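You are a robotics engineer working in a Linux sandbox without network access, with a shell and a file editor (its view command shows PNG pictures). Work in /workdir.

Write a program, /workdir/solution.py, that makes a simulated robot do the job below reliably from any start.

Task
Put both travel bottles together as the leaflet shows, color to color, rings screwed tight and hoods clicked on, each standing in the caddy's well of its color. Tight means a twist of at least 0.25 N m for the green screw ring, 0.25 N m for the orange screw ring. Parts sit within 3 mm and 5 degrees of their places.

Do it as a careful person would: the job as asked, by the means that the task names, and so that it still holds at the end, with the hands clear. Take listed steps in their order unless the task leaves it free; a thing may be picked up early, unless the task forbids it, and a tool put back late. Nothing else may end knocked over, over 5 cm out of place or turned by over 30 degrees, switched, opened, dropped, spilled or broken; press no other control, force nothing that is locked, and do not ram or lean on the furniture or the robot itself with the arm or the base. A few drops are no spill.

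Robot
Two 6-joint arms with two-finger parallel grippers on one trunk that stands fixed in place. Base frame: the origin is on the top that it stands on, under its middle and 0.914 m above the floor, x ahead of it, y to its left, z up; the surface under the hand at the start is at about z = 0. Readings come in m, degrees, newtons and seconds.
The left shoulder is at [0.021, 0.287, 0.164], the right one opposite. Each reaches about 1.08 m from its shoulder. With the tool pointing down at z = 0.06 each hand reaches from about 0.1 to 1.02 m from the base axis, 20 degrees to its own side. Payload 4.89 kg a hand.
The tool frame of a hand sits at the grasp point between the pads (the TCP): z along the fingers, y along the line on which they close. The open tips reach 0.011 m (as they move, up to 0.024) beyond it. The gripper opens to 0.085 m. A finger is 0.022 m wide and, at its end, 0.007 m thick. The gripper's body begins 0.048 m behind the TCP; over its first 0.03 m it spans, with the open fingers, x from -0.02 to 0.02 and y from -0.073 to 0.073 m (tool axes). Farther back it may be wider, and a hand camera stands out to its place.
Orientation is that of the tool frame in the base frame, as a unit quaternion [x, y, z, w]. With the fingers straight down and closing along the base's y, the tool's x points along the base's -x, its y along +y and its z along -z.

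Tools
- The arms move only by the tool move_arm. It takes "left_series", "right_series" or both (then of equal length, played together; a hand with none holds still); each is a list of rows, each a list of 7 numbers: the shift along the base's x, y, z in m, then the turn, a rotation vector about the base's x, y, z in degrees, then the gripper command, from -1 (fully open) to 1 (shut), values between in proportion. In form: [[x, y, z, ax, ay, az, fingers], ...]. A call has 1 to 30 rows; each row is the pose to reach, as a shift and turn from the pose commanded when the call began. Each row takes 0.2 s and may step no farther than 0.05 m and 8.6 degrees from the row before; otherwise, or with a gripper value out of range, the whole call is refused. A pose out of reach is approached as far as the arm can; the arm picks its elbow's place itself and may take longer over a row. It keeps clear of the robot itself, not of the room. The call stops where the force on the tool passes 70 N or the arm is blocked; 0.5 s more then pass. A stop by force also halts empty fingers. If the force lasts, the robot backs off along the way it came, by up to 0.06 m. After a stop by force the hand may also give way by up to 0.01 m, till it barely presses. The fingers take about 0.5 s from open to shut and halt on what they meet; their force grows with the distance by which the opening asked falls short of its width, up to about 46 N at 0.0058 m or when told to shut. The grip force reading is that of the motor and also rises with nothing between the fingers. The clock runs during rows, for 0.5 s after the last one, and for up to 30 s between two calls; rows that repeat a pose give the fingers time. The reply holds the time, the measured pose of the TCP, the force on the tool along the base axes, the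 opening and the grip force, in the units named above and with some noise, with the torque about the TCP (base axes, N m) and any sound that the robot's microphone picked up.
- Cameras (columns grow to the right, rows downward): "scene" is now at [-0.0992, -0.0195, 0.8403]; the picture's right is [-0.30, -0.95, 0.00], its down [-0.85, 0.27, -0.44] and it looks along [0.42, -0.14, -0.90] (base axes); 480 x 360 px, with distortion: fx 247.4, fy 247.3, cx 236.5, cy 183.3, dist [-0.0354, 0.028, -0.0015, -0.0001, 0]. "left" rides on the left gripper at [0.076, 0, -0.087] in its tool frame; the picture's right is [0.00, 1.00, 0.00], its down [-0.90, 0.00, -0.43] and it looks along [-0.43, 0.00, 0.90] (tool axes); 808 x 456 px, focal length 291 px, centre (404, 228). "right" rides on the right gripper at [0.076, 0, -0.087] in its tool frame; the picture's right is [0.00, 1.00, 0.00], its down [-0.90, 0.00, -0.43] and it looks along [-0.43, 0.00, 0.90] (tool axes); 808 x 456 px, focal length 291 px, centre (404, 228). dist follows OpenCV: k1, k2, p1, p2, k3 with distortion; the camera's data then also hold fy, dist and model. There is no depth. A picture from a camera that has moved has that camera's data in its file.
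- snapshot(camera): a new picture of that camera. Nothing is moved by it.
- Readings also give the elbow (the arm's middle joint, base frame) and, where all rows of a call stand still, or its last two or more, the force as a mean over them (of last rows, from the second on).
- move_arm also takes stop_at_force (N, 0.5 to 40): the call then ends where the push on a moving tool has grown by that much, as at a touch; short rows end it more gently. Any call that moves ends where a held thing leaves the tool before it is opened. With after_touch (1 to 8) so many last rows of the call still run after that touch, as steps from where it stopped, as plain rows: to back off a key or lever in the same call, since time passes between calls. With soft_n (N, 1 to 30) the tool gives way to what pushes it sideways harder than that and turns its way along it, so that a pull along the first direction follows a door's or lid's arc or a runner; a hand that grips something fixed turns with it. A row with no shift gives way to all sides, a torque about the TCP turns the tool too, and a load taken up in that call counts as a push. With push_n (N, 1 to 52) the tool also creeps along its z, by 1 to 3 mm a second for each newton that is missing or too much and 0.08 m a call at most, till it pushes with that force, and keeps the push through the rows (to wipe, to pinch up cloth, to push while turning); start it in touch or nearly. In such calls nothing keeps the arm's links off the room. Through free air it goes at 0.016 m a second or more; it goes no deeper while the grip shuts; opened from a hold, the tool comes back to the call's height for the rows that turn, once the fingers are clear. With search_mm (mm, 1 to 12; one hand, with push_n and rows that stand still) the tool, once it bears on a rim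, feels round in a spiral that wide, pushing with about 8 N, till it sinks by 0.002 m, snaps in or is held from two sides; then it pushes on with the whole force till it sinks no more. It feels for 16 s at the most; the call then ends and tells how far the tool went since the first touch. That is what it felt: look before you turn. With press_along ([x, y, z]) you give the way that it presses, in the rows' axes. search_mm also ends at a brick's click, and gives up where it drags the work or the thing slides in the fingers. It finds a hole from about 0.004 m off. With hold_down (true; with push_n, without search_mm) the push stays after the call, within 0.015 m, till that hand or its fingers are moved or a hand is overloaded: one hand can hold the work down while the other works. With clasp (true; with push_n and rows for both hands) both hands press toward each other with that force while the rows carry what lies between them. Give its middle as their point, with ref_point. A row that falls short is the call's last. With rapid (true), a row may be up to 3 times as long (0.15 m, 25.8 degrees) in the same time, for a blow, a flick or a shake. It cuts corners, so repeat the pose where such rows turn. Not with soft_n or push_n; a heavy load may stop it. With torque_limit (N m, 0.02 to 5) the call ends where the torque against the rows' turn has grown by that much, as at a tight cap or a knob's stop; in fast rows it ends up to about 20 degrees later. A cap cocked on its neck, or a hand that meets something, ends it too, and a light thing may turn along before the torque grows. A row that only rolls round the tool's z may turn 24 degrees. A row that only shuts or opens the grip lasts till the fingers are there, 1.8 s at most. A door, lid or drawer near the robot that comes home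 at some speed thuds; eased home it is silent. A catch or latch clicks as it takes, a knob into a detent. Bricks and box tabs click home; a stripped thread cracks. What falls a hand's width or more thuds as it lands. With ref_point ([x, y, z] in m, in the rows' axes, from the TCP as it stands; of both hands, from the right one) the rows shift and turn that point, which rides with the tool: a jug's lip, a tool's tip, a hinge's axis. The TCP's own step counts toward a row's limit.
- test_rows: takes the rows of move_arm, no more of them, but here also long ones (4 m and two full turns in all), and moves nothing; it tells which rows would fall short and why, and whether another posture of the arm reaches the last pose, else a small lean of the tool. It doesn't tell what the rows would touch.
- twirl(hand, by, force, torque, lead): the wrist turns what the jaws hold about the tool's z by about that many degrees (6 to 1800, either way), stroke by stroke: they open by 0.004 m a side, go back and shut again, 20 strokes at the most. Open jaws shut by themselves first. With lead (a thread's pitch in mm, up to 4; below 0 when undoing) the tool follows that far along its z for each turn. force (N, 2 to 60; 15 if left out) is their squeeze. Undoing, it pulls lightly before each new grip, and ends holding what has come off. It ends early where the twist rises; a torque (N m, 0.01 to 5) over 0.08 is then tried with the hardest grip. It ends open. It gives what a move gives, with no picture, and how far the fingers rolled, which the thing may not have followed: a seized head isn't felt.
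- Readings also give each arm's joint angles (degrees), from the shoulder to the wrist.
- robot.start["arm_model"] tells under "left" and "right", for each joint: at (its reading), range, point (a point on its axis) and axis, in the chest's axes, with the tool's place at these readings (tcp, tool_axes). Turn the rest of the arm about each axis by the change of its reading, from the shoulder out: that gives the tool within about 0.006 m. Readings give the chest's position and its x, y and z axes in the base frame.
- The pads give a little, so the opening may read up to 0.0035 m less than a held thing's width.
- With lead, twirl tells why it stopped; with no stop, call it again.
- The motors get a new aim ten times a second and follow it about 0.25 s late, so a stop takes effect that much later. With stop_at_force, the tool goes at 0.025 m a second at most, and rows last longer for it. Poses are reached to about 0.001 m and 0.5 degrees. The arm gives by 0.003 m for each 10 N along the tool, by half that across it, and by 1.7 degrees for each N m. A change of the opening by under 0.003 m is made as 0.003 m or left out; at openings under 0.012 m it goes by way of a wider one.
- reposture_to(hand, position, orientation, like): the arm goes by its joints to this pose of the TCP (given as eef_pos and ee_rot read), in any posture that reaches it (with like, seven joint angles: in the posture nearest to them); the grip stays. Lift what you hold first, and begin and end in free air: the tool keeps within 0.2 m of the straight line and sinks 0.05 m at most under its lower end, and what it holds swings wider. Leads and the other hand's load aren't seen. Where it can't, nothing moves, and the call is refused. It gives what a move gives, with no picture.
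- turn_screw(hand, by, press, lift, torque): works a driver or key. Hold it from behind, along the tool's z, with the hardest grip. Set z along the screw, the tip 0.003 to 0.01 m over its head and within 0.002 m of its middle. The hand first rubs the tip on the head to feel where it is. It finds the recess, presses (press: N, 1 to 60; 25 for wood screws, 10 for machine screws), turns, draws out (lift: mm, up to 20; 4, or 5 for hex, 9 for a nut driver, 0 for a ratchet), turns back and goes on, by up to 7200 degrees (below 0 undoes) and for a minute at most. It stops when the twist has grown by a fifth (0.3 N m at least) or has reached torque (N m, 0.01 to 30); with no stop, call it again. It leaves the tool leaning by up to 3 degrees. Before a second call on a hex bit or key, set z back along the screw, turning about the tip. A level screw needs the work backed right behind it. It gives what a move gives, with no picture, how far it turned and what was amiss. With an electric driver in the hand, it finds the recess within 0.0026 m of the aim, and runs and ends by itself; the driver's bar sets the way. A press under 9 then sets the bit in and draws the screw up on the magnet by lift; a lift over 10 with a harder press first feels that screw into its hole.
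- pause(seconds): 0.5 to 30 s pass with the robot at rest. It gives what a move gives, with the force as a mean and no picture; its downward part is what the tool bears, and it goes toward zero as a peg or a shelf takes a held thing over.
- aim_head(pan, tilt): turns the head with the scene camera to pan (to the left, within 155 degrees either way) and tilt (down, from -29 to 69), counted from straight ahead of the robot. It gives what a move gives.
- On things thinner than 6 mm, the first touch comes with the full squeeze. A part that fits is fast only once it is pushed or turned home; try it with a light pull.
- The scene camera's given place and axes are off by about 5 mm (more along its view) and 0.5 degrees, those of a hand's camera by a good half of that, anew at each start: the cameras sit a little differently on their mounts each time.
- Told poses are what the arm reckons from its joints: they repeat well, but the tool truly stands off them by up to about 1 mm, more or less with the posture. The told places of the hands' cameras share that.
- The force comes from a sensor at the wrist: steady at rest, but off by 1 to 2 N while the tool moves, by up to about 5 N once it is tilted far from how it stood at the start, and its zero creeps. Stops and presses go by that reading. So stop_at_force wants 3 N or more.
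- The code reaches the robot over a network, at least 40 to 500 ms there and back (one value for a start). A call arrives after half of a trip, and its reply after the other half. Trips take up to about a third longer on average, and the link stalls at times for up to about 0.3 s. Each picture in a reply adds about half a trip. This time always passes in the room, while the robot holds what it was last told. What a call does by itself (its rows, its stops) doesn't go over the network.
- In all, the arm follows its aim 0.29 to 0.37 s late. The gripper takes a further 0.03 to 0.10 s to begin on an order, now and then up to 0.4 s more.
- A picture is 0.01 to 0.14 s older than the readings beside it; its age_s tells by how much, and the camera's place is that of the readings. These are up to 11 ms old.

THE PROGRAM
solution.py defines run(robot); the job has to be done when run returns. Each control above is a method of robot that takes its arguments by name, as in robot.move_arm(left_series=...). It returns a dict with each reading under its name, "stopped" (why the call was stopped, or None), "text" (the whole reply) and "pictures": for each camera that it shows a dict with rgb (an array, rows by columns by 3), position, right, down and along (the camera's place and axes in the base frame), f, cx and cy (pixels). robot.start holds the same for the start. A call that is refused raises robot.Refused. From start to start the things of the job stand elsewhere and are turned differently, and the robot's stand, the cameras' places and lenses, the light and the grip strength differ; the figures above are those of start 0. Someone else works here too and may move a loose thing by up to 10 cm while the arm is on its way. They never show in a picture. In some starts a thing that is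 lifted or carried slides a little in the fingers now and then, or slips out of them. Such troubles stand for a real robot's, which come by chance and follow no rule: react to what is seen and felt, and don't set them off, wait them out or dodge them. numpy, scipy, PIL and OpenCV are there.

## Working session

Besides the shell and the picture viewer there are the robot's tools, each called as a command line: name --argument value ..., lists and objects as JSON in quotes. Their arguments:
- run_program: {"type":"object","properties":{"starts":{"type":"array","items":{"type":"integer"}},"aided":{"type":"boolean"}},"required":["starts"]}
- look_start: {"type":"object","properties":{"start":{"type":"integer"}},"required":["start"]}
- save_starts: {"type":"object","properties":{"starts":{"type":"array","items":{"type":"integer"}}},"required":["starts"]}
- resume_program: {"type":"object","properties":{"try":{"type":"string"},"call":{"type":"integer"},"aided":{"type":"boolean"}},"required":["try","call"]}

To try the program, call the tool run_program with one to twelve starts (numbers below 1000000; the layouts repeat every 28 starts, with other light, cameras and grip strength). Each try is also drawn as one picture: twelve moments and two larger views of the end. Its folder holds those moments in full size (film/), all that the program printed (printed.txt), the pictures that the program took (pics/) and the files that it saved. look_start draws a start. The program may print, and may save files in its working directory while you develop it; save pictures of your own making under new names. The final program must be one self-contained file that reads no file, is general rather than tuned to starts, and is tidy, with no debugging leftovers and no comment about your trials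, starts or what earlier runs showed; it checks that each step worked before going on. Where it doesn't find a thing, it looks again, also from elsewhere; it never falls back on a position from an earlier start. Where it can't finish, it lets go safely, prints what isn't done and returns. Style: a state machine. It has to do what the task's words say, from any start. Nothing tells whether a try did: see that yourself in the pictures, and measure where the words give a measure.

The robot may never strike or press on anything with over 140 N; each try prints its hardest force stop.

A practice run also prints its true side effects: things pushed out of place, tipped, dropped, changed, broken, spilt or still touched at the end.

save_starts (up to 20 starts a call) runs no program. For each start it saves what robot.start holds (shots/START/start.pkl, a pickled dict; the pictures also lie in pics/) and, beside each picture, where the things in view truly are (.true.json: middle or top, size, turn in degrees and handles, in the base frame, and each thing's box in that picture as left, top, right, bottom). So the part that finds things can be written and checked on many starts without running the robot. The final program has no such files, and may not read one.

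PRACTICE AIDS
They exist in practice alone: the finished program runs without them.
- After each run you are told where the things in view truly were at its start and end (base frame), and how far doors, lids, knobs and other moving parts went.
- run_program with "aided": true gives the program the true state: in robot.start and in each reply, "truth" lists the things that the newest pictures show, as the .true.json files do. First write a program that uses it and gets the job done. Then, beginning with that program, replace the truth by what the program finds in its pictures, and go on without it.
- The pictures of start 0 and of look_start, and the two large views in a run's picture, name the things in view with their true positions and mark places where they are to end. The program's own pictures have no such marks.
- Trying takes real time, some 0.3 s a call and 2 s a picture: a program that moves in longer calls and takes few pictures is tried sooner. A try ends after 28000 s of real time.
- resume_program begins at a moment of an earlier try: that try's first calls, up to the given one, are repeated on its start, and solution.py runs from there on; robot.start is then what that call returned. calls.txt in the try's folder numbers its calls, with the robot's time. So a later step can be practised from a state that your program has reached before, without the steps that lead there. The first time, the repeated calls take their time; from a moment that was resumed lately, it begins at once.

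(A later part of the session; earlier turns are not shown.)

```bash
cd /workdir && cat dev/src/20_picture.py dev/src/25_map.py dev/src/30_find.py
```

```text
# ---------------------------------------------------------------- pictures

COUNTER_COLOUR = np.array([140.0, 116.0, 90.0])


@dataclass
class Camera:
    """What the survey has taught about a hand camera."""
    mount: np.ndarray = field(default_factory=make_pose)
    gain: np.ndarray = field(default_factory=lambda: np.ones(3))


def draw(canvas, polygon, value):
    cv2.fillConvexPoly(canvas, np.round(np.clip(polygon, -4000, 4000) * 16).astype(np.int32), value, shift=4)


def hull(pixels):
    """Indices of the corners of the convex hull, clockwise in the picture."""
    return cv2.convexHull(pixels.astype(np.float32), returnPoints=False).ravel()


class Picture:
    """A hand camera's picture, with the robot's own outline in it."""

    def __init__(self, hand, shot, body, camera):
        self.hand, self.camera = hand, camera
        self.rgb = np.asarray(shot["rgb"])
        self.size = self.rgb.shape[1::-1]
        self.lens = np.array([[shot["f"], 0, shot["cx"] - 0.5],
                              [0, shot["f"], shot["cy"] - 0.5], [0, 0, 1]])
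        self.told = make_pose(shot["position"])
        axes = np.column_stack([shot["right"], shot["down"], shot["along"]])
        self.told[:3, :3] = Rotation.from_matrix(axes).as_matrix()
        self.tool = body.pose(hand)
        self.opening = body.width(hand)
        self.robot = np.vstack([TRUNK, body.balls(OTHER[hand]), body.balls(hand)[:np.argmax(links("wrist1"))]])

    @property
    def pose(self):
        return self.told @ self.camera.mount

    def develop(self):
        """Works out how strongly each colour shows (-100 to 100) and how far off the robot is (cm)."""
        gain = self.camera.gain.astype(np.float32)
        smooth = cv2.GaussianBlur(np.minimum(self.rgb * gain, 255 * gain.min()), (0, 0), 0.7)
        light = smooth.max(2)
        red, green, blue = (smooth / (np.minimum(light, 125)[..., None] + 10)).transpose(2, 0, 1)
        tint = np.maximum(np.abs(red - blue), 1.3 * np.abs(2 * green - red - blue))
        tones = {"green": (np.minimum(green - red, green - blue) - 0.06) / 0.15,
                 "orange": np.minimum((red - green - 0.25) / 0.15, (red - blue - 0.5) / 0.27),
                 "blue": np.minimum((blue - red - 0.15) / 0.25, (blue - green) / 0.1),
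                 "grey": np.minimum((0.31 - tint) / 0.16, (light - 38) / 16)}
        self.tones = {name: np.int16(100 * np.clip(tone, -1, 1)) for name, tone in tones.items()}
        self.robot_depth = np.full(self.rgb.shape[:2], 255, np.uint8)
        pixels, depths = self.project(self.robot[:, :3])
        rim = circles([(1000, 0)])[0, ::3]
        for k in np.argsort(-depths):
            if depths[k] > 1.5 * self.robot[k, 3]:
                facing = Rotation.align_vectors([self.robot[k, :3] - self.pose[:3, 3]], [UP])[0]
                edge = self.robot[k, :3] + facing.apply(rim) * (self.robot[k, 3] + 0.004)
                draw(self.robot_depth, self.project(edge)[0], 100 * depths[k])
        pad, tip = self.opening / 2, finger_reach(self.opening)
        blocks = [(0.012, [(y, z) for y in (pad - 0.0015, pad + 0.009) for z in (tip - 0.001, tip - 0.04)]),
                  (0.016, [(pad - 0.002, tip - 0.036), (pad + 0.02, tip - 0.034), (0.7 * pad + 0.048, -0.05),
                           (0.01, -0.062), (0.07, -0.07)]),
                  (0.018, [(0.0, -0.054), (0.03, -0.052), (0.0, -0.07), (0.03, -0.07)])]
        for (half, corners), side in itertools.product(blocks, (1, -1)):
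            points = np.array([(x, side * y, z) for y, z in corners for x in (-half, half)])
            pixels = self.project(transform(self.tool, points))[0]
            draw(self.robot_depth, pixels[hull(pixels)], 0)
        return self

    def project(self, points):
        """Pixels and depths of points."""
        pose = self.pose
        seen = (points - pose[:3, 3]) @ pose[:3, :3] @ self.lens.T
        return seen[..., :2] / np.maximum(seen[..., 2:], 1e-4), seen[..., 2]

    def cast(self, pixels, height=0.0):
        """Where the rays through pixels meet a level plane."""
        pose = self.pose
        rays = ((pixels - self.lens[:2, 2]) / self.lens[0, 0]) @ pose[:3, :2].T + pose[:3, 2]
        return pose[:3, 3] + rays * (height - pose[2, 3]) / np.minimum(rays[..., 2:], -1e-3)

    def sample(self, image, pixels):
        """The image's values at pixels; zero outside it."""
        flat = np.clip(pixels, -9, 9999).astype(np.float32).reshape(-1, pixels.shape[-2], 2)
        values = cv2.remap(image, flat, None, cv2.INTER_LINEAR)
        return values.reshape(pixels.shape[:-1] + image.shape[2:]).astype(float)

    def plane(self, height, cell):
        """The homography from the cells of a level grid to pixels."""
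        to_camera = np.linalg.inv(self.pose)[:3]
        grid = np.array([[0, cell, GRID_ORIGIN[0]], [cell, 0, GRID_ORIGIN[1]], [0, 0, height], [0, 0, 1]])
        return self.lens @ to_camera @ grid

    def depths(self, height, cell):
        """How far in front of the camera the cells of a level grid lie."""
        rows, columns = (np.arange(round(n * CELL / cell), dtype=np.float32) for n in GRID_SIZE[:2])
        per_column, per_row, first = self.plane(height, cell)[2].astype(np.float32)
        return np.add.outer(per_row * rows, per_column * columns) + first

    def flatten(self, image, height, cell):
        """The image as it falls on a level grid; rows run along x, columns along y."""
        depths = self.depths(height, cell)
        flat = cv2.warpPerspective(image, self.plane(height, cell), depths.shape[::-1],
                                   flags=cv2.INTER_LINEAR | cv2.WARP_INVERSE_MAP)
        flat[depths < 0.02] = 0
        return flat


# ---------------------------------------------------------------- calibration and the map

GRAIN = 0.002


def grain(picture):
    """The counter's fine texture as seen from above, evened out in contrast."""
    grey = cv2.cvtColor(picture.rgb, cv2.COLOR_RGB2GRAY).astype(np.float32)
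    flat = np.log(picture.flatten(grey, 0.0, GRAIN) + 20)
    detail = cv2.GaussianBlur(flat, (0, 0), 0.8) - cv2.GaussianBlur(flat, (0, 0), 2.5)
    detail /= np.sqrt(cv2.GaussianBlur(detail ** 2, (0, 0), 3) + 0.008 ** 2)
    inside = np.zeros(grey.shape, np.float32)
    inside[4:-4, 4:-4] = 1
    return np.tanh(detail) * picture.flatten(inside, 0.0, GRAIN)


def likeness(a, b, spread):
    """Local correlation of two textures."""
    def mean(image):
        return cv2.GaussianBlur(image, (0, 0), spread)
    return mean(a * b) / np.sqrt((mean(a * a) + 0.03) * (mean(b * b) + 0.03))


def apart(pictures):
    """Index pairs of pictures that were taken from different places."""
    return [(i, j) for i, j in itertools.combinations(range(len(pictures)), 2)
            if np.linalg.norm(pictures[i].told[:3, 3] - pictures[j].told[:3, 3]) > 0.08]


# Edges of an open finger's pad that the camera sees against the background (tool frame).
PAD_EDGES = np.array([((0.011, 0.0440, 0.0080), (0.011, 0.0475, 0.0080)),
                      ((0.007, 0.0414, 0.0080), (-0.006, 0.0414, 0.0080)),
                      ((-0.0097, 0.0422, 0.003), (-0.0097, 0.0422, -0.013))])


def pad_marks(pictures):
    """For each pad edge: its middle, and a pixel and the normal of the line that it is seen on."""
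    grey = np.mean([picture.rgb for picture in pictures], axis=(0, 3)).astype(np.float32)
    picture, steps, marks = pictures[-1], np.arange(-10, 10, 0.1), []
    for side in ([1, 1, 1], [1, -1, 1]):
        inner = picture.project(transform(picture.tool, np.array([0.002, 0.045, -0.005]) * side))[0]
        for ends in PAD_EDGES * side:
            points = transform(picture.tool, np.linspace(*ends, 7))
            pixels = picture.project(points)[0]
            normal = unit(pixels[-1] - pixels[0])[::-1] * [-1, 1]
            normal *= np.sign(normal @ (pixels[0] - inner))
            across = picture.sample(grey, pixels[:, None] + steps[:, None] * normal).mean(0)
            step = steps[ndimage.gaussian_filter1d(across, 8, order=1).argmax()]
            marks.append((picture, points[3], pixels[3] + step * normal, normal))
    return marks


def common_spots(pictures, levels):
    """For pairs of pictures, the pixels at which both show the same bits of the counter."""
    textures = [(128 + 120 * grain(picture)).astype(np.uint8) for picture in pictures]
    spots = np.mgrid[10:textures[0].shape[1] - 10:22, 10:textures[0].shape[0] - 10:22]
    spots = spots.reshape(2, -1).T.astype(np.float32)
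    lively = [cv2.blur(cv2.absdiff(t, 128), (21, 21))[tuple(spots.astype(int).T[::-1])] > 50
              for t in textures]
    matches = []
    for i, j in apart(pictures):
        here = spots[lively[i] & lively[j]]
        if len(here) < 10:
            continue
        there, found, error = cv2.calcOpticalFlowPyrLK(
            textures[i], textures[j], here, None, winSize=(21, 21), maxLevel=levels)
        good = (found[:, 0] > 0) & (error[:, 0] < 36) & (np.abs(there - here).max(1) < 8)
        if good.sum() >= 5:
            matches.append([(pictures[k], cv2.perspectiveTransform(
                cells[good][None].astype(float), pictures[k].plane(0.0, GRAIN))[0])
                for k, cells in ((i, here), (j, there))])
    if sum(len(match[0][1]) for match in matches) < 200:
        raise Trouble("the counter shows too little texture to line the pictures up")
    return matches


def mismatch(matches):
    """By how many mm the pictures disagree on where their common spots lie."""
    return 1000 * np.concatenate([(a.cast(here) - b.cast(there))[:, :2].ravel()
                                  for (a, here), (b, there) in matches])


def calibrate(pictures, cameras):
    """Corrects the cameras' mounts by the counter's texture and by the open fingers' pads."""
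    def misfit(values):
        for hand, v in zip(HANDS, values.reshape(2, 6)):
            cameras[hand].mount = make_pose(v[:3] / 1000, v[3:] / 500)
        pads = [(picture.project(point)[0] - pixel) @ normal for picture, point, pixel, normal in marks]
        return np.concatenate([mismatch(matches), np.repeat(pads, 400), 0.1 * values])

    marks = []
    for levels in (1, 0):
        matches = common_spots(pictures, levels)
        misfit(least_squares(misfit, np.zeros(12), loss="soft_l1").x)
        marks = [mark for hand in HANDS for mark in pad_marks([p for p in pictures if p.hand == hand])]


def line_up(pictures):
    """Turns each picture a little, so that all agree on the counter's texture."""
    def misfit(values):
        for picture, pose, turn in zip(pictures, told, values.reshape(-1, 3)):
            picture.told = pose @ make_pose(turn=turn / 500)
        return np.concatenate([mismatch(matches), 3 * values])

    told, matches = [picture.told for picture in pictures], common_spots(pictures, 1)
    misfit(least_squares(misfit, np.zeros(3 * len(pictures)), loss="soft_l1", max_nfev=6).x)


def bare_counter(pictures):
    """For each picture, the cells in which it sees the same texture as two others do."""
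    textures = [grain(picture) for picture in pictures]
    votes = np.zeros((len(pictures), *textures[0].shape), np.uint8)
    for i, j in apart(pictures):
        alike = likeness(textures[i], textures[j], 3.0) > 0.62
        votes[[i, j]] += alike
    disc = cv2.getStructuringElement(cv2.MORPH_ELLIPSE, (7, 7))
    return [cv2.morphologyEx((vote >= 2).astype(np.uint8), cv2.MORPH_OPEN, disc) for vote in votes]


def balance(pictures, counter, cameras):
    """Sets each camera's gain by the colour in which it sees the counter."""
    for hand in HANDS:
        seen = [picture.flatten(picture.rgb, 0.0, GRAIN)[bare > 0]
                for picture, bare in zip(pictures, counter) if picture.hand == hand]
        cameras[hand].gain = COUNTER_COLOUR / np.median(np.vstack(seen), axis=0)


# ---------------------------------------------------------------- finding things

PATCH = 96
EDGE_WEIGHT = 0.1


class Silhouette:
    """How a thing at a given pose would show in a picture, drawn on a small square patch."""

    def __init__(self, picture, thing, pose, others):
        shape = thing.shape
        self.picture, self.tone = picture, picture.tones[thing.colour]
        self.usable = False
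        middle, self.depth = picture.project(transform(pose, UP * shape.height / 2))
        if self.depth < 0.06 or np.any(middle < -30) or np.any(middle > np.add(picture.size, 30)):
            return
        self.solids = [self.polygon(pose, piece) for piece in shape.pieces]
        self.holes = [self.polygon(pose, [end]) for end in shape.bore or []]
        corners = np.vstack([pixels for _, pixels in self.solids])
        self.zoom = PATCH / (1.4 * np.ptp(corners, axis=0).max())
        self.corner = (corners.min(0) + corners.max(0) - PATCH / self.zoom) / 2
        self.mask = self.paint(self.solids).max(0)
        self.doubtful = np.zeros_like(self.mask)    # where the colour may show for another reason
        if shape.glass:
            # The band's outside shows well, its inside only dimly.
            level = 1000 * transform(np.linalg.inv(pose), picture.pose[:3, 3])[2]
            low, high = shape.pieces[0]
            ends = [self.polygon(pose, [end]) for end in (low, high)]
            self.holes = [end for end, faces in zip(ends, (level < low[1], level > high[1])) if faces]
            self.doubtful = self.mask & ~self.paint(ends).min(0)
        if self.holes:
            self.mask = self.mask & ~self.paint(self.holes).min(0)
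        self.visible = self.cut(picture.robot_depth) > 100 * self.depth
        for other in others:
            spot, depth = picture.project(other.centre)
            near = np.linalg.norm(spot - middle) * min(depth, self.depth) < 0.12 * picture.lens[0, 0]
            if other is not thing and depth > 0.05 and near:
                if depth < self.depth:
                    self.visible &= ~self.cover(other.pose, other.shape.body)
                elif other.colour == thing.colour:
                    self.doubtful |= self.cover(other.pose, other.shape.pieces)
        self.shown = (self.mask & self.visible).sum()
        self.usable = self.shown > max(0.25 * self.mask.sum(), 25 * self.zoom ** 2)

    def cover(self, pose, profiles):
        return self.paint([self.polygon(pose, profile) for profile in profiles]).max(0)

    def polygon(self, pose, profile):
        points = transform(pose, circles(profile)).reshape(-1, 3)
        pixels = self.picture.project(points)[0]
        corners = hull(pixels)
        return points[corners], pixels[corners]

    def paint(self, polygons):
        layers = np.zeros((len(polygons), PATCH, PATCH), np.uint8)
        for layer, (_, pixels) in zip(layers, polygons):
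            draw(layer, (pixels - self.corner) * self.zoom, 1)
        return layers > 0

    def cut(self, image):
        scaling = np.column_stack([np.eye(2) / self.zoom, self.corner])
        return cv2.warpAffine(image, scaling, (PATCH, PATCH), flags=cv2.INTER_LINEAR | cv2.WARP_INVERSE_MAP)

    def overlap(self):
        """How well the colour fills the silhouette and stays within it, from 0 to 1."""
        tone = np.clip(0.02 * self.cut(self.tone) - 0.4, 0, 1) * self.visible
        inside = cv2.distanceTransform(self.mask.astype(np.uint8), cv2.DIST_L2, 3)
        outside = cv2.distanceTransform((~self.mask).astype(np.uint8), cv2.DIST_L2, 3)
        core = (inside > 0.5 * self.zoom + 0.5) & self.visible
        fringe = (outside > 0.7 * self.zoom + 0.5) & (outside < 12) & ~self.doubtful
        return tone[core].sum() / (core.sum() + tone[fringe].sum() + 1)

    def edges(self, reach):
        """Points of the outline, their outward normals, and how far out the colour's edge is seen."""
        points, pixels, normals = [], [], []
        for sign, polygons in ((1, self.solids), (-1, self.holes)):
            for corners, spots in polygons:
                ring = np.hstack([corners, spots])
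                ring = np.vstack([ring, ring[:1]])
                length = np.r_[0, np.linalg.norm(np.diff(ring[:, 3:], axis=0), axis=1).cumsum()]
                marks = np.arange(0, length[-1], 2.0)
                here, after = (np.column_stack([np.interp(marks + ahead, length, column) for column in ring.T])
                               for ahead in (0, 0.05))
                points.append(here[:, :3])
                pixels.append(here[:, 3:])
                normals.append(sign * unit(after[:, 3:] - here[:, 3:])[:, ::-1] * [1, -1])
        points, pixels, normals = map(np.vstack, (points, pixels, normals))

        def at(layer, offset):
            spots = np.round((pixels - self.corner) * self.zoom + offset * normals).astype(int)
            return layer[tuple(np.clip(spots, 0, PATCH - 1).T[::-1])]

        margin = 2 * self.zoom + 1
        free = at(self.mask, -2) & ~at(self.mask, 2) & at(self.visible, margin) & at(self.visible, -margin)
        points, pixels, normals = points[free], pixels[free], normals[free]
        if not free.any():
            return points, normals, np.zeros(0)

        def across(image, offsets):
            return self.picture.sample(image, pixels[:, None] + offsets[..., None] * normals[:, None])

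        span = max(reach * self.picture.lens[0, 0] / self.depth, 2.0)
        steps = np.arange(-span - 1.5, span + 1.6, 0.5)
        tone = across(self.tone, steps) / 100
        coloured = np.clip(4 * tone[:, :-6] + 0.4, 0, 1)
        drop = ndimage.uniform_filter1d(coloured * (tone[:, :-6] - tone[:, 6:]), 3, axis=1)
        best = (drop - 0.25 * np.abs(steps[3:-3]) / span).argmax(1)
        offsets = steps[3:-3][best]
        for _ in range(2):
            colours = across(self.picture.rgb, offsets[:, None] + np.linspace(-2, 2, 9))
            contrast = colours[:, 0] - colours[:, -1]
            share = np.einsum("nkc,nc->nk", colours - colours[:, -1:], contrast) / ((contrast ** 2).sum(1) + 1)[:, None]
            offsets = offsets + np.clip((share.sum(1) - 4.5) / 2, -0.8, 0.8)
        found = drop[np.arange(len(best)), best] > 0.3
        return points[found], normals[found], offsets[found]


def silhouettes(parts, picture, others, motion):
    views = (Silhouette(picture, part, motion @ part.pose, others) for part in parts)
    return [view for view in views if view.usable]


def agreement(parts, pictures, others, motion=np.eye(4)):
    """How well the better half of the pictures agrees with the moved parts; None if none would show them."""
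    scores = []
    for views in filter(None, (silhouettes(parts, picture, others, motion) for picture in pictures)):
        areas = [view.shown / view.zoom ** 2 for view in views]
        scores.append(np.average([view.overlap() for view in views], weights=areas))
    return np.mean(sorted(scores)[-max(2, (len(scores) + 1) // 2):]) if scores else None


def motions(shifts=(), turns=()):
    """Ways in which a pose may be off, each as long as its likely size."""
    return np.array([[*shift, 0, 0, 0] for shift in shifts] + [[0, 0, 0, *turn] for turn in turns])


SLIDING = motions(0.03 * np.eye(3)[:2])
ROLLING = motions(0.03 * np.eye(3)[:2], [UP])
TUMBLING = motions(0.01 * np.eye(3), 0.3 * np.eye(3))


def freedom_on_counter(pose):
    return SLIDING if abs(pose[2, 2]) > 0.99 else ROLLING


def fit(parts, pictures, others, freedom):
    """The motion, made up of the given ways, that brings the parts' outlines onto their edges."""
    pivot, motion, amounts = parts[0].centre, np.eye(4), np.zeros(len(freedom))
    for reach in (0.008, 0.004, 0.002, 0.001):
        slopes, misses, slack = [], [], []
        for view in (view for picture in pictures for view in silhouettes(parts, picture, others, motion)):
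            points, normals, offsets = view.edges(reach)
            speeds = freedom[:, None, :3] + np.cross(freedom[:, None, 3:], points - pivot)
            flow = view.picture.project(points + 1e-3 * speeds)[0] - view.picture.project(points)[0]
            slopes.append(1e3 * (flow * normals).sum(-1).T)
            misses.append(offsets)
            slack.append(np.full(len(offsets), 0.5 + 0.15 * reach * view.picture.lens[0, 0] / view.depth))
        if sum(map(len, misses)) < 8:
            break
        slopes, misses, slack = map(np.concatenate, (slopes, misses, slack))
        step = np.zeros(len(freedom))
        for leniency in (4, 2, 1, 1, 1):
            weights = EDGE_WEIGHT / (1 + ((misses - slopes @ step) / (leniency * slack)) ** 2) / slack ** 2
            step = np.linalg.solve(slopes.T * weights @ slopes + np.eye(len(freedom)),
                                   slopes.T @ (weights * misses) - amounts)
        amounts += step
        change = amounts @ freedom
        motion = make_pose(pivot + change[:3], change[3:]) @ make_pose(-pivot)
    return motion


def blobs(thing, pictures):
    """Per picture, the middles of patches of the thing's colour and about its size."""
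    for picture in pictures:
        mask = ((picture.tones[thing.colour] > 55) & (picture.robot_depth > 0)).astype(np.uint8)
        if thing.colour == "grey":
            mask = cv2.morphologyEx(mask, cv2.MORPH_OPEN, np.ones((5, 5), np.uint8))
        _, _, stats, middles = cv2.connectedComponentsWithStats(mask)
        scale = picture.project(picture.cast(middles, 0.03))[1] / picture.lens[0, 0]
        share = stats[:, cv2.CC_STAT_AREA] * scale ** 2 / (np.pi * thing.shape.radius ** 2)
        yield picture, middles[(share > 0.1) & (share < 4.5) & (stats[:, cv2.CC_STAT_AREA] > 30)]


WORK_AREA = np.array([[-0.12, -0.78], [0.72, 0.78]])


def well_places(well, pictures, others):
    """The few free places at which the pictures show most of a well's rim."""
    grid = np.mgrid[WORK_AREA[0, 0]:WORK_AREA[1, 0]:0.008, WORK_AREA[0, 1]:WORK_AREA[1, 1]:0.008]
    places = np.column_stack([*grid.reshape(2, -1), np.zeros(grid[0].size)])
    votes = np.zeros(len(places))
    for picture in pictures:
        tone = np.maximum(picture.tones[well.colour], 0)
        rim, around = (picture.sample(tone, picture.project(places[:, None] + ring[::4])[0]).mean(1)
                       for ring in circles([(35, 36), (52, 0)]))
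        votes += np.maximum(rim - 0.5 * around, 0) ** 2
    for other in others:
        votes[other.distance(places) < 0.02] = 0
    votes[votes < ndimage.maximum_filter(votes.reshape(grid[0].shape), 7).ravel()] = 0
    return places[np.argsort(-votes)[:4]]


def guesses(thing, tilt, pictures, others):
    """Rough poses of a thing in one of its rests, wherever several pictures show its colour."""
    shape, standing = thing.shape, tilt in (0, 180)
    middle = transform(resting(shape, (0, 0), tilt), UP * np.mean(sum(shape.pieces, []), axis=0)[1] / 1000)
    places = [picture.cast(middles, middle[2]) for picture, middles in blobs(thing, pictures)]
    if shape.glass and standing:
        # Only the near side of the band shows.
        places = [spots + 0.02 * unit((spots - picture.pose[:3, 3]) * [1, 1, 0])
                  for spots, picture in zip(places, pictures)]
    places = np.vstack(places)
    places = places[np.all((places[:, :2] > WORK_AREA[0]) & (places[:, :2] < WORK_AREA[1]), axis=1)]
    for other in others:
        # The caddy's plate round the wells is as pale as a teat.
        places = places[other.distance(places) > (0.02 if (shape, other.shape) == (TEAT, WELL) else 0.004)]
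    while len(places):
        close = np.linalg.norm(places[:, None] - places, axis=2) < 0.012
        group = close[close.sum(1).argmax()]
        if group.sum() < min(2, len(pictures) / 4):
            return
        for heading in [0] if standing else range(0, 360, 30):
            yield resting(shape, places[group].mean(0) - transform(spun(heading), middle), tilt, heading)
        places = places[~group]


def search(thing, pictures, others, hunches=None):
    """How well the best pose for a thing is borne out, and that pose.

    The thing is sought at rest on the counter. With hunches, it may also lean or lie near one of them.
    """
    def rated(pose):
        score = agreement([Thing(thing.shape, thing.colour, pose)], pictures, others) or 0
        if thing.shape.glass:
            score = 0.55 * score + 0.75 * (agreement([Thing(thing.shape.glass, "grey", pose)], pictures, others) or 0)
        return score, pose

    def refined(pose, freedom):
        return rated(fit([Thing(thing.shape, thing.colour, pose)], pictures, others, freedom) @ pose)

    def best(rated_poses, count):
        return sorted(rated_poses, key=lambda pair: -pair[0])[:count]

    found = [(0.0, None)]
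    for tilt in thing.shape.rests:
        for score, pose in best(map(rated, guesses(thing, tilt, pictures, others)), 4):
            if score > 0.2:
                score, pose = refined(pose, freedom_on_counter(pose))
                found.append((score - 0.02 * (tilt != 0), pose))
        if best(found, 1)[0][0] > 0.9 and 180 not in thing.shape.rests:
            break
    if hunches is not None and best(found, 1)[0][0] < 0.8:
        for pose in hunches + [pose for score, pose in best(found, 4) if score > 0.35]:
            score, pose = refined(refined(pose, TUMBLING)[1], TUMBLING)
            found.append((score - 0.08, pose))
    return best(found, 1)[0]
```

```bash
cd /workdir && cat dev/src/32_carve.py dev/src/35_scene.py
```

```text
def lines_of_sight(picture, bare, things):
    """For each pixel, the depth up to which the way is seen to be free."""
    sight = 9.0 * cv2.warpPerspective(bare, picture.plane(0.0, GRAIN), picture.size).astype(np.float32)
    pixels = np.dstack(np.meshgrid(*map(np.arange, picture.size)))
    sight[picture.cast(pixels)[..., 0] < GRID_ORIGIN[0]] = 0
    for thing in things:
        view = Silhouette(picture, thing, thing.pose, things)
        if view.usable and view.overlap() > 0.65:
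            wider = 1000 * thing.shape.radius + 7
            _, pixels = view.polygon(thing.pose, [(wider, -3), (wider, 1000 * thing.shape.height + 3)])
            patch = np.zeros_like(sight)
            draw(patch, pixels, view.depth + thing.shape.radius)
            sight = np.maximum(sight, patch)
    sight[picture.robot_depth == 0] = 0
    return sight


class Carving:
    """Which cells up to CEILING the pictures look through, to the counter or to a known thing."""

    def __init__(self):
        self.free, self.well_free, self.in_view = np.zeros((3, *GRID_SIZE), np.int16)
        self.counter = np.zeros(GRID_SIZE[:2], np.uint8)

    def add(self, pictures, bare_cells, things):
        seen = np.argwhere(np.max(bare_cells, axis=0))[::7, ::-1] * GRAIN / CELL
        draw(self.counter, seen[hull(seen)], 1)
        for picture, bare in zip(pictures, bare_cells):
            sight = lines_of_sight(picture, bare, things)
            for layer in range(int(CEILING / CELL)):
                height = layer * CELL
                depths = np.abs(picture.depths(height, CELL))
                through = np.uint8(picture.flatten(sight, height, CELL) > depths)
                self.free[..., layer] += through
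                self.well_free[..., layer] += cv2.erode(through, None) if height > 0.08 else through
                self.in_view[..., layer] += picture.flatten(picture.robot_depth, height, CELL) > 250

    def solid(self, things):
        """The cells that something other than the robot and the things may fill."""
        glimpsed = self.free > 0.04 * self.in_view
        # Open frames let some sight through, and low down free space is seen from most sides.
        hidden = ~glimpsed | ((self.free <= 0.25 * self.in_view) & (CELL * np.arange(GRID_SIZE[2]) < 0.08))
        cells = np.nonzero((hidden | (self.well_free == 0)) & (self.in_view >= 2))
        points = GRID_ORIGIN + CELL * np.column_stack(cells)
        explained = points[:, 0] < 0.12
        for hand in HANDS:
            explained |= np.linalg.norm((points - SHOULDER * MIRROR[hand])[:, :2], axis=1) < 0.09
        for thing in things:
            explained |= thing.distance(points) < 0.008
            if thing.shape is WELL:
                # The work needs the room round the wells, so there a glimpse has to do.
                explained |= glimpsed[cells] & (np.linalg.norm((points - thing.centre)[:, :2], axis=1) < 0.07)
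        doubtful = np.zeros(GRID_SIZE, bool)
        doubtful[cells] = ~explained
        solid = ndimage.binary_opening(doubtful & hidden, np.ones((2, 2, 2)))

        # Whatever is there stands on the counter and overhangs its foot only so far.
        feet = solid[..., 1] & solid[..., 4] & ndimage.binary_erosion(self.counter, iterations=5)
        overhang = 0.015 + 0.35 * CELL * np.arange(GRID_SIZE[2])
        solid &= ndimage.distance_transform_edt(~feet, CELL)[..., None] < overhang
        lumps = ndimage.label(solid)[0]
        solid &= np.isin(lumps, lumps[..., :5])
        # The edge of a thin sheet slips between the cells, so the lumps grow where there is doubt.
        return ndimage.binary_dilation(solid, np.ones((3, 3, 3)), 3, doubtful)


# ---------------------------------------------------------------- what is known of the counter

SURE = 0.85     # the agreement with the pictures that leaves no doubt,
FOUND = 0.62    # and the one that counts as a find


def due(thing, stack):
    """Whether a thing is the next to go on a stack."""
    return (LEAFLET[len(stack) - 1:][:1] == (thing.shape,)
            and (thing.colour == stack[0].colour or thing.colour not in COLOURS))


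def put(parts, place):
    """Stands parts upright over a place, each at its height."""
    for part in parts:
        part.pose = upright(place, part.pose[2, 3])


class Scene:
    """The things and the map, as the pictures have shown them."""

    def __init__(self, body):
        self.body = body
        self.cameras = {hand: Camera() for hand in HANDS}
        self.things = [Thing(shape, colour) for shape in (WELL, BOTTLE, HOOD, RING) for colour in COLOURS]
        self.things += [Thing(shape, colour) for shape, colour in 2 * [(VENT, "blue")] + 2 * [(TEAT, "grey")]]
        self.stacks = {well.colour: [well] for well in self.things[:2]}
        self.held = None        # the thing in a hand,
        self.holder = None      # that hand,
        self.in_hand = None     # and the thing's pose in its tool frame
        self.carving = Carving()
        unseen = np.zeros(GRID_SIZE, bool)
        unseen[int((0.25 - GRID_ORIGIN[0]) / CELL):, :, :int(CEILING / CELL)] = True
        self.fill(unseen)

    def fill(self, solid):
        self.distance = (ndimage.distance_transform_edt(~solid, CELL) - CELL / 2).astype(np.float32)

    def known(self, but=None):
        return [thing for thing in self.things if thing.pose is not None and thing is not but]

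    def loose(self):
        placed = [thing for stack in self.stacks.values() for thing in stack]
        return [thing for thing in self.things if thing not in placed and thing is not self.held]

    def under(self, thing):
        """The stack on which a thing lies, if any."""
        return [part for stack in self.stacks.values() for part in stack
                if np.linalg.norm((thing.centre - stack[0].centre)[:2]) < WELL.radius]

    def missing(self):
        return [thing for thing in self.things if thing.pose is None]

    def gaps(self, centres, radii, slack=0.0, beside=(), skip=False):
        """For each ball, the gap to the nearest obstacle; balls marked `skip` may be `beside` some things."""
        cells = ((centres - GRID_ORIGIN) / CELL).reshape(-1, 3).T
        gaps = ndimage.map_coordinates(self.distance, cells, order=1, mode="nearest")
        gaps = gaps.reshape(centres.shape[:-1]) + np.maximum(centres[..., 2] - GRID_SIZE[2] * CELL, 0) + slack
        for thing in self.known(but=self.held):
            gaps = np.minimum(gaps, np.where(skip & (thing in beside), 1.0, thing.distance(centres)))
        return gaps - radii

    def take(self, thing, hand):
        self.held, self.holder, self.in_hand = thing, hand, np.linalg.inv(self.body.pose(hand)) @ thing.pose

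    def release(self):
        thing, thing.pose = self.held, self.body.pose(self.holder) @ self.in_hand
        self.held = self.holder = self.in_hand = None
        return thing

    def picture(self, hand):
        if self.held:
            self.held.pose = self.body.pose(self.holder) @ self.in_hand
        return Picture(hand, self.body.snapshot(hand), self.body, self.cameras[hand]).develop()

    def calibrate(self, pictures):
        calibrate(pictures, self.cameras)
        balance(pictures, bare_counter(pictures), self.cameras)
        for picture in pictures:
            picture.develop()

    def chart(self, pictures):
        things = self.known(but=self.held)
        self.carving.add(pictures, bare_counter(pictures), things)
        self.fill(self.carving.solid(things))

    def match(self, parts, pictures, freedom):
        """The motion that fits parts to the pictures, and the agreement with them then."""
        motion = fit(parts, pictures, self.known(), freedom)
        return motion, agreement(parts, pictures, self.known(), motion)

    def refit(self, thing, pictures, least):
        """Corrects where a loose thing lies; tells whether the pictures show it, None if they cannot."""
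        motion, score = self.match([thing], pictures, freedom_on_counter(thing.pose))
        if score is None:
            return None
        if score > least:
            thing.pose = motion @ thing.pose
        return bool(score > least)

    def refit_held(self, picture):
        """Corrects where the held thing sits in the fingers; of its height, only a clear slide down counts."""
        thing, jaws = self.held, picture.tool[:3, 1]
        slides = [0.001 * jaws, 0.003 * np.cross(jaws, UP), 0.003 * UP]
        swings = [0.06 * jaws] if thing.shape in (BOTTLE, VENT) else []
        before, height = thing.pose, thing.centre[2]
        found = [(thing.shape.seen, before)]
        for drop in np.arange(0, thing.shape.height / 4, 0.008):
            thing.pose = shifted(before, -drop * UP)
            motion, score = self.match([thing], [picture], motions(slides, swings))
            sunk = height - transform(motion, thing.centre)[2]
            found.append(((score or 0) - 12 * drop, shifted(motion @ thing.pose, min(sunk, 0.001) * UP)))
        thing.pose = max(found, key=lambda pair: pair[0])[1]
        self.in_hand = np.linalg.inv(picture.tool) @ thing.pose

    def align(self, stack, pictures, with_top=False):
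        """Corrects where a stack stands; returns the pictures' agreement with it, None if it is out of view."""
        marks = stack[:2] + [part for part in stack[2:][-1:] if with_top and part.shape is not TEAT]
        motion, score = self.match(marks, pictures, SLIDING)
        if score and score > WELL.seen:
            put(stack, transform(motion, stack[0].centre))
        return score

    def sits(self, thing, base, pictures):
        """Whether the pictures show a thing squarely on the part under it."""
        put([thing], base.centre)
        if thing.shape is TEAT:
            # Pale on pale shows badly, but a teat in its place hides the vent's blue disc.
            disc = transform(base.pose, circles([(17, 59.7)]))
            blue = [np.mean(picture.sample(picture.tones["blue"], picture.project(disc)[0]) > 50)
                    for picture in pictures]
            return max(blue) < 0.3 and (agreement([thing], pictures, self.known()) or 0) > 0.3
        motion, score = self.match([thing], pictures, SLIDING)
        leeway = 0.005 if thing.shape is BOTTLE else 0.003
        return (score or 0) > thing.shape.seen and np.linalg.norm(motion[:3, 3]) < leeway

    def find_stack(self, stack, pictures):
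        well, found = stack[0], []
        for place in well_places(well, pictures, [thing for thing in self.loose() if thing.pose is not None]):
            well.pose = upright(place, 0)
            put(stack, place)
            found.append((self.align(stack, pictures) or 0, well.centre))
        score, place = max(found, key=lambda pair: pair[0])
        put(stack, place)
        if score < FOUND:
            well.pose = None

    def find_doubtful(self, thing, pictures):
        """Accepts a less than sure find of a thing: in its place, askew on its stack, or on the counter."""
        stacks = [stack for stack in self.stacks.values() if due(thing, stack)]
        places = [upright(stack[0].centre, thing.shape.seat) for stack in stacks]
        for stack, thing.pose in zip(stacks, places):
            if self.sits(thing, stack[-1], pictures):
                stack.append(thing)
                return
        score, pose = search(thing, pictures, self.known(but=thing), places)
        thing.pose = pose if score > FOUND else None

    def locate(self, pictures, thorough):
        """Finds what is missing or no longer where it was; doubtful finds count only when `thorough`."""
        line_up(pictures)
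        stacks = self.stacks.values()
        for stack in stacks:
            if stack[0].pose is None or (self.align(stack, pictures) or 0) < FOUND:
                self.find_stack(stack, pictures)
        if any(stack[0].pose is None for stack in stacks):
            return
        for thing in self.loose():
            if thing.pose is not None and self.refit(thing, pictures, FOUND) is False:
                thing.pose = None
        for thing in self.missing():
            score, pose = search(thing, pictures, self.known())
            thing.pose = pose if score > SURE else None
        for thing in self.missing() if thorough else []:
            self.find_doubtful(thing, pictures)
        # A falling part may have knocked an unfastened one off its stack.
        for stack in stacks if not self.missing() and not any(map(self.under, self.loose())) else []:
            if stack[-1].shape in (VENT, TEAT) and not self.sits(stack[-1], stack[-2], pictures):
                stack.pop().pose = None
```

```bash
cd /workdir && cat dev/src/40_plan.py dev/src/45_grasp.py
```

```text
# ---------------------------------------------------------------- clear ways

ROOMY = 0.025           # the gap to obstacles that is kept wherever there is room for it
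SHUNNED = 15            # degrees round a posture at which an arm came to grief
# Added to the map's distances: the lower links keep out of the mapped area by themselves,
# and the outer ones keep further off because the map may miss thin corners.
MAP_SLACK = np.select([links("foot", "shoulder", "upper"), links("hand")], [1.0, 0.0], -0.015)


def joint_line(a, b):
    return np.linspace(a, b, int(np.abs(b - a).max() / 1.5) + 2)


def shortened(stops, link):
    """A way with its corners cut wherever there is a link."""
    points = np.vstack([joint_line(a, b)[:-1:8] for a, b in zip(stops, stops[1:])] + [stops[-1]])
    kept = [0]
    while kept[-1] < len(points) - 1:
        kept.append(next(k for k in range(len(points) - 1, kept[-1], -1)
                         if k == kept[-1] + 1 or link(points[kept[-1]], points[k])))
    return list(points[kept])


def load_balls(shape, in_hand):
    """Balls (x, y, z, radius) in the tool frame that fill a held part."""
    radii, heights = np.array(shape.balls).T / 1000
    return np.column_stack([transform(in_hand, heights[:, None] * UP), radii])


class Planner:
    """Finds clear ways for one arm while the other stands still."""

    def __init__(self, body, scene):
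        self.body, self.scene = body, scene
        self.random = np.random.default_rng(0)
        self.shunned = []       # pairs of a hand and a posture
        self.leeway = 0.0       # how far a hand that feels its way may go into the map's margins

    def start_afresh(self):
        self.shunned, self.leeway = [], 0.0

    def dead_end(self, complaint):
        """Eases the rules for the next plan, and returns the trouble to raise."""
        self.shunned, self.leeway = [], min(self.leeway + 0.006, 0.018)
        return Trouble(complaint)

    def allowed(self, hand, joints):
        near = [np.abs(joints - posture).max(1) < SHUNNED for side, posture in self.shunned if side == hand]
        return ~np.any(near, axis=0)

    def gaps(self, hand, joints, openings, other_arm, load=None, beside=(), leeway=0.0):
        """Per posture, the room to spare from the robot and the counter, and the gap to all else."""
        spare, gaps = [robot_gap(hand, joints, other_arm)], []
        for opening in openings:
            centres, radii = arm_balls(hand, joints, opening)
            spare.append(10 * (centres[..., 2] - radii - 0.008 * (radii > 0.006))[:, ~links("foot")].min(1))
            room = self.scene.gaps(centres, radii, MAP_SLACK + leeway, beside, links("hand"))
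            # The shoulder only swings on the spot, so half the gap will do for it.
            gaps.append(np.where(links("shoulder"), 2 * room - 0.005, room)[:, ~links("foot")].min(1))
        if load is not None:
            points, own = carried(forward(hand, joints), load[:, :3]), ~links("hand", "wrist3")
            robot = np.vstack([TRUNK, other_arm])
            gaps += [self.scene.gaps(points, load[:, 3], leeway, beside, True).min(1),
                     ball_gaps(points, load[:, 3], robot[:, :3], robot[:, 3]).min(1),
                     ball_gaps(points, load[:, 3], centres[:, own], radii[own]).min(1)]
        return np.min(spare, axis=0), np.min(gaps, axis=0)

    def route(self, hand, start, goal, opening, other_arm, load=None):
        """The postures at the corners of a clear way from start to goal, or None."""
        ends = np.array([start, goal])
        end_spare, end_gap = self.gaps(hand, ends, [opening], other_arm, load)
        if not (end_spare[1] > -0.003 and end_gap[1] > 0):
            return None
        end_poses = forward(hand, ends)

        def clear(joints):
            spare, gap = self.gaps(hand, joints, [opening], other_arm, load)
            poses = forward(hand, joints)
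            away = np.linalg.norm(poses[:, None, :3, 3] - end_poses[:, :3, 3], axis=2)
            roomy = gap >= np.minimum((end_gap + 0.25 * away).min(1), ROOMY) - 0.003
            safe = spare >= np.minimum((end_spare + 0.05 * away).min(1), 0.008) - 0.002
            level = (poses[:, 2, 3] > min(end_poses[:, 2, 3].min(), 0.16) - 0.02) & (poses[:, 2, 3] < 0.56)
            return roomy & safe & level & (self.allowed(hand, joints) | (away.min(1) < 0.05))

        def link(a, b):
            return clear(joint_line(a, b)).all()

        return self.over_the_top(hand, ends, link) or self.roundabout(ends, clear, link)

    @staticmethod
    def over_the_top(hand, ends, link):
        """The direct way, or the lowest one that rises, crosses and comes down."""
        poses = forward(hand, ends)
        for height in (0, *np.arange(poses[:, 2, 3].min() + 0.03, 0.5, 0.04)):
            rise = np.maximum(height - poses[:, 2, 3], 0)
            raised = inverse(hand, shifted(poses, rise[:, None] * UP))
            stops = [ends[0], *raised[rise > 0], ends[1]]
            if not np.isnan(stops).any() and all(link(a, b) for a, b in zip(stops, stops[1:])):
                return stops
        return None

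    def roundabout(self, ends, clear, link):
        """Grows a random tree from each end until they meet."""
        trees = [[[end]] for end in ends]
        low = np.maximum(ends.min(0) - 45, JOINT_MIN)
        high = np.minimum(ends.max(0) + 45, JOINT_MAX)
        for turn in range(500):
            target = self.random.uniform(low, high)
            tips = []
            for side in (turn % 2, 1 - turn % 2):
                branch = min(trees[side], key=lambda way: np.abs(way[-1] - target).sum())
                line = joint_line(branch[-1], target)
                free = clear(line)
                reached = len(line) if free.all() else int(np.argmin(free))
                if reached < 4 and not free.all():
                    break
                target = line[reached - 1]
                trees[side].append(branch + [target])
                tips.append(target)
            if len(tips) == 2 and np.allclose(*tips):
                stops = trees[1][-1] + trees[0][-1][-2::-1]
                return shortened(shortened(stops, link)[::-1], link)
        return None

    def travel(self, hand, goal):
        """Takes an arm, with what it holds, to a posture; tells whether there was a way."""
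        body, scene = self.body, self.scene
        if np.abs(body.joints(hand) - goal).max() < 1:
            return True
        load = load_balls(scene.held.shape, scene.in_hand) if scene.holder == hand else None
        opening = max(body.width(hand), body.asked[hand])
        stops = self.route(hand, body.joints(hand), goal, opening, body.balls(OTHER[hand]), load)
        for a, b in zip(stops or [], (stops or [])[1:]):
            try:
                if not body.follow(hand, forward(hand, joint_line(a, b))[1:], 0.045 if load is None else 0.035):
                    raise Trouble(f"the {hand} arm was stopped on its way: {body.reading['stopped']}")
            except Trouble:
                if load is None or body.gripping(hand):
                    self.shunned.append((hand, body.joints(hand) + (b - a) * SHUNNED / np.abs(b - a).max()))
                raise
        return stops is not None


# ---------------------------------------------------------------- grasps

@dataclass(frozen=True)
class Grip:
    low: float              # how near the finger tips come to the part's lower end
    width: float            # what the opening reads on the part
    squeeze: float          # opening asked for in the grip
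    wide: float             # opening on the way in
    flipped: bool = False   # for a part that lies foot up


GRIPS = {BOTTLE: Grip(0.0550, 0.0545, 0.0500, 0.080),
         VENT: Grip(0.0635, 0.0125, 0.0080, 0.036),
         TEAT: Grip(0.0055, 0.0275, 0.0270, 0.060),
         RING: Grip(0.0064, 0.0495, 0.0460, 0.078),
         HOOD: Grip(0.0080, 0.0550, 0.0520, 0.082)}
FLIPPED_GRIPS = {BOTTLE: Grip(0.040, 0.0545, 0.050, 0.080, True),
                 VENT: Grip(0.036, 0.0065, 0.002, 0.030, True),
                 RING: Grip(0.005, 0.0550, 0.051, 0.080, True),
                 HOOD: Grip(0.030, 0.0550, 0.052, 0.082, True)}
HOVER = 0.08
PAD_HALF = 0.011
LOOSE_ON_RING = 0.066
# Between -75 and -15 degrees the camera would look straight down a part's axis.
LEANS = (-90, -75, -15, 0, 15, 30, 45, 60, 75, 90)
HEADINGS = np.array([spun(degrees) for degrees in range(0, 360, 10)])
PARK = np.array([-18.0, 10, 72, 44, 102, -14])
PARK_PANS = (-18, -50, -85, 20, 55)
FREE_SPOTS = np.mgrid[0.26:0.5:0.03, -0.39:0.4:0.03, 0.04:0.05].reshape(3, -1).T


def grasp_pose(shape, grip, lean):
    """The tool's pose in the frame of a part that it holds at a lean from the part's axis."""
    side = np.sign(lean) or 1
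    pose = tool_pose((0, 0, 0), 0, lean)
    corner = transform(pose, np.array([side * PAD_HALF, 0, finger_reach(grip.width)]))
    pose = shifted(pose, np.array([-side * PAD_HALF * (1 - abs(lean) / 45), 0, grip.low]) - corner)
    return make_pose(UP * shape.height, (np.pi, 0, 0)) @ pose if grip.flipped else pose


def all_round(pose, centre):
    """A pose, turned to every heading about the upright through a point."""
    return shifted(HEADINGS @ shifted(pose, -centre), centre)


def parked(pan):
    return np.r_[pan, PARK[1:]]


@dataclass
class Dock:
    """A pose of the tool at a thing, and the straight way out of there."""
    pose: np.ndarray
    way_out: np.ndarray
    hover: np.ndarray       # the joint angles at the end of that way
    cost: float


@dataclass
class Transfer:
    thing: Thing
    grip: Grip
    hand: str
    park: np.ndarray        # where the other arm waits
    pick: Dock
    cost: float
    tries: int              # at seating the thing, before it is set down for a new grasp


class GraspPlanner(Planner):
    """Chooses arms, grasps and headings that keep clear of everything."""

    def docks(self, hand, poses, ways_out, openings, other_arm, beside, load=None):
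        """Those of the tool's poses that can be reached and left, the roomiest first.

        A load may touch its neighbours at first, but has to gain room on the way out.
        """
        ways_out = np.broadcast_to(ways_out, (len(poses), 3))
        left, least, last = np.arange(len(poses)), np.ones(len(poses)), None
        for share in (0, 0.25, 0.5, 0.75, 1):
            joints = inverse(hand, shifted(poses[left], share * ways_out[left]))
            good = np.abs(joints - (joints if last is None else last)).max(1) < 25
            left, joints = left[good], joints[good]
            if not len(left):
                return []
            shrunk = load - [0, 0, 0, 0.035 * (1 - share)] if share and load is not None else None
            spare, gap = self.gaps(hand, joints, openings, other_arm, shrunk, beside, self.leeway * (1 - share))
            least[left] = np.min([least[left], gap, np.where(spare > 0, spare + 0.012, 0)], axis=0)
            good = (least[left] > 0.003) & (self.allowed(hand, joints) | (share < 1))
            left, last = left[good], joints[good]
        costs = 6 * (1 - np.minimum(least[left] / ROOMY, 1)) ** 2
        docks = [Dock(poses[k], ways_out[k], hover, cost) for k, hover, cost in zip(left, last, costs)]
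        return sorted(docks, key=lambda dock: dock.cost)

    def pick_docks(self, hand, thing, grip, grasp, other_arm):
        poses = thing.pose @ HEADINGS @ grasp
        poses = poses[(np.abs(poses[:, 2, 1]) < max(0.1, 1.2 - thing.tilt / 40)) & (poses[:, 2, 2] < 0)]
        stack = self.scene.under(thing)
        load = load_balls(thing.shape, np.linalg.inv(grasp))
        ways_out = [HOVER * UP] if stack else [HOVER * UP, -HOVER * poses[:, :3, 2]]
        return [dock for way_out in ways_out for dock in
                self.docks(hand, poses, way_out, (grip.wide, grip.width), other_arm, [thing, *stack], load)]

    def put_docks(self, hand, thing, grip, in_hand, target, other_arm, stack):
        poses = target @ HEADINGS @ np.linalg.inv(in_hand)
        poses = all_round(poses[poses[:, 2, 2].argmin()], transform(target, UP * thing.shape.height / 2))
        return self.docks(hand, poses, HOVER * UP, (grip.wide, grip.width), other_arm, [thing, *stack],
                          load_balls(thing.shape, in_hand))

    def waiting_arms(self, pans):
        """For each working hand, the postures in which the other arm can wait, with its balls."""
        for hand, pan in itertools.product(HANDS, pans):
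            if self.gaps(OTHER[hand], parked(pan), [OPEN], standing_arm(hand, PARK))[1] > 0.015:
                yield hand, parked(pan), standing_arm(OTHER[hand], parked(pan))

    def transfers(self, thing, grip, target, stack, pans):
        """Ways of taking a thing to a target pose, on a stack or on the counter."""
        for (hand, park, other_arm), lean in itertools.product(self.waiting_arms(pans), LEANS):
            grasp = grasp_pose(thing.shape, grip, lean)
            picks = self.pick_docks(hand, thing, grip, grasp, other_arm)
            puts = picks and self.put_docks(hand, thing, grip, np.linalg.inv(grasp), target, other_arm, stack)
            for pick in picks if puts else []:
                tilt = degrees_between(-pick.pose[:3, 2], UP)
                cost = (pick.cost + min(put.cost + np.abs(put.hover - pick.hover).sum() / 400 for put in puts)
                        + (abs(lean) / 40) ** 1.5 + (lean < 0) + (tilt / 40) ** 1.5
                        + np.abs(pick.hover - PARK).sum() / 600 + 0.5 * (park[0] != PARK[0]))
                yield Transfer(thing, grip, hand, park, pick, cost, 2 if stack else 0)

    def best_transfer(self, things, grip, target, stack=()):
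        """The best way of taking one of the things to the target, or None."""
        options = []
        for pans in (PARK_PANS[:1], PARK_PANS[1:]):
            options += [option for thing in things for option in self.transfers(thing, grip, target, stack, pans)]
            if any(option.cost < 3 for option in options):
                break
        for option in sorted(options, key=lambda option: option.cost)[:8]:
            if self.route(option.hand, PARK, option.pick.hover, grip.wide, standing_arm(OTHER[option.hand], option.park)):
                return option
        return None

    def reachable(self, thing, target, stack):
        """Whether some grasp would have room at the target."""
        grip = GRIPS[thing.shape]
        return any(self.put_docks(hand, thing, grip, np.linalg.inv(grasp_pose(thing.shape, grip, lean)),
                                  target, other_arm, stack)
                   for (hand, _, other_arm), lean in itertools.product(self.waiting_arms(PARK_PANS), LEANS))

    def free_places(self, thing):
        """Poses in which a thing can be set down with room all round, the most useful first."""
        room = self.scene.gaps(FREE_SPOTS, 0.0, beside=[thing], skip=True)
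        merit = np.minimum(room, 0.15) - 0.05 * np.linalg.norm(FREE_SPOTS - thing.centre, axis=1)
        spots = []
        for spot in FREE_SPOTS[np.argsort(-merit)]:
            if len(spots) < 3 and all(np.linalg.norm(spot - other) > 0.15 for other in spots):
                spots.append(spot)
        # A vent would topple from its thin tube.
        tilts = [tilt for tilt in thing.shape.rests if tilt or thing.shape is not VENT]
        return [resting(thing.shape, spot, tilt) for tilt in tilts for spot in spots]

    def best_detour(self, thing):
        """The best way of taking a thing to where it is easier to grasp, or None."""
        for target, grips in itertools.product(self.free_places(thing), (GRIPS, FLIPPED_GRIPS)):
            if thing.shape in grips and (transfer := self.best_transfer([thing], grips[thing.shape], target)):
                return transfer
        return None

    def best_strokes(self, ring, stack):
        """The hand, the other's park, the first dock and the sweep for the longest clockwise strokes."""
        poses = all_round(upright(ring.centre, RING.seat) @ grasp_pose(RING, GRIPS[RING], 0), ring.centre)
        options = []
        for hand, park, other_arm in self.waiting_arms(PARK_PANS):
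            docks = self.docks(hand, poses, HOVER * UP, [LOOSE_ON_RING], other_arm, stack)
            docks.sort(key=lambda dock: dock.hover[5] * MIRROR[hand][1])
            for first, last in itertools.combinations(range(len(docks)), 2):
                sweep = abs(docks[last].hover[5] - docks[first].hover[5])
                if sweep < 10 * (last - first) + 5 and sweep < 176:
                    cost = (max(dock.cost for dock in docks[first:last + 1]) + 200 / sweep + 0.5 * (park[0] != PARK[0])
                            + np.abs(self.body.joints(hand) - docks[first].hover).sum() / 900)
                    options.append((cost, hand, park, docks[first], sweep))
        return self.cheapest(options, f"no hand has room to turn the {ring}")

    def best_press(self, hood, stack):
        """The hand, the other's park and the dock for pressing on a hood's top."""
        poses = all_round(tool_pose((*hood.centre[:2], HOOD.seat + HOOD.height + finger_reach(0)), 0), hood.centre)
        options = [(dock.cost + 0.5 * (park[0] != PARK[0]) + np.abs(self.body.joints(hand) - dock.hover).sum() / 300,
                    hand, park, dock) for hand, park, other_arm in self.waiting_arms(PARK_PANS)
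                   for dock in self.docks(hand, poses, 0.04 * UP, [OPEN], other_arm, stack)]
        return self.cheapest(options, f"no hand has room to press the {hood}")

    def cheapest(self, options, complaint):
        if not options:
            raise self.dead_end(complaint)
        return min(options, key=lambda option: option[0])[1:]
```

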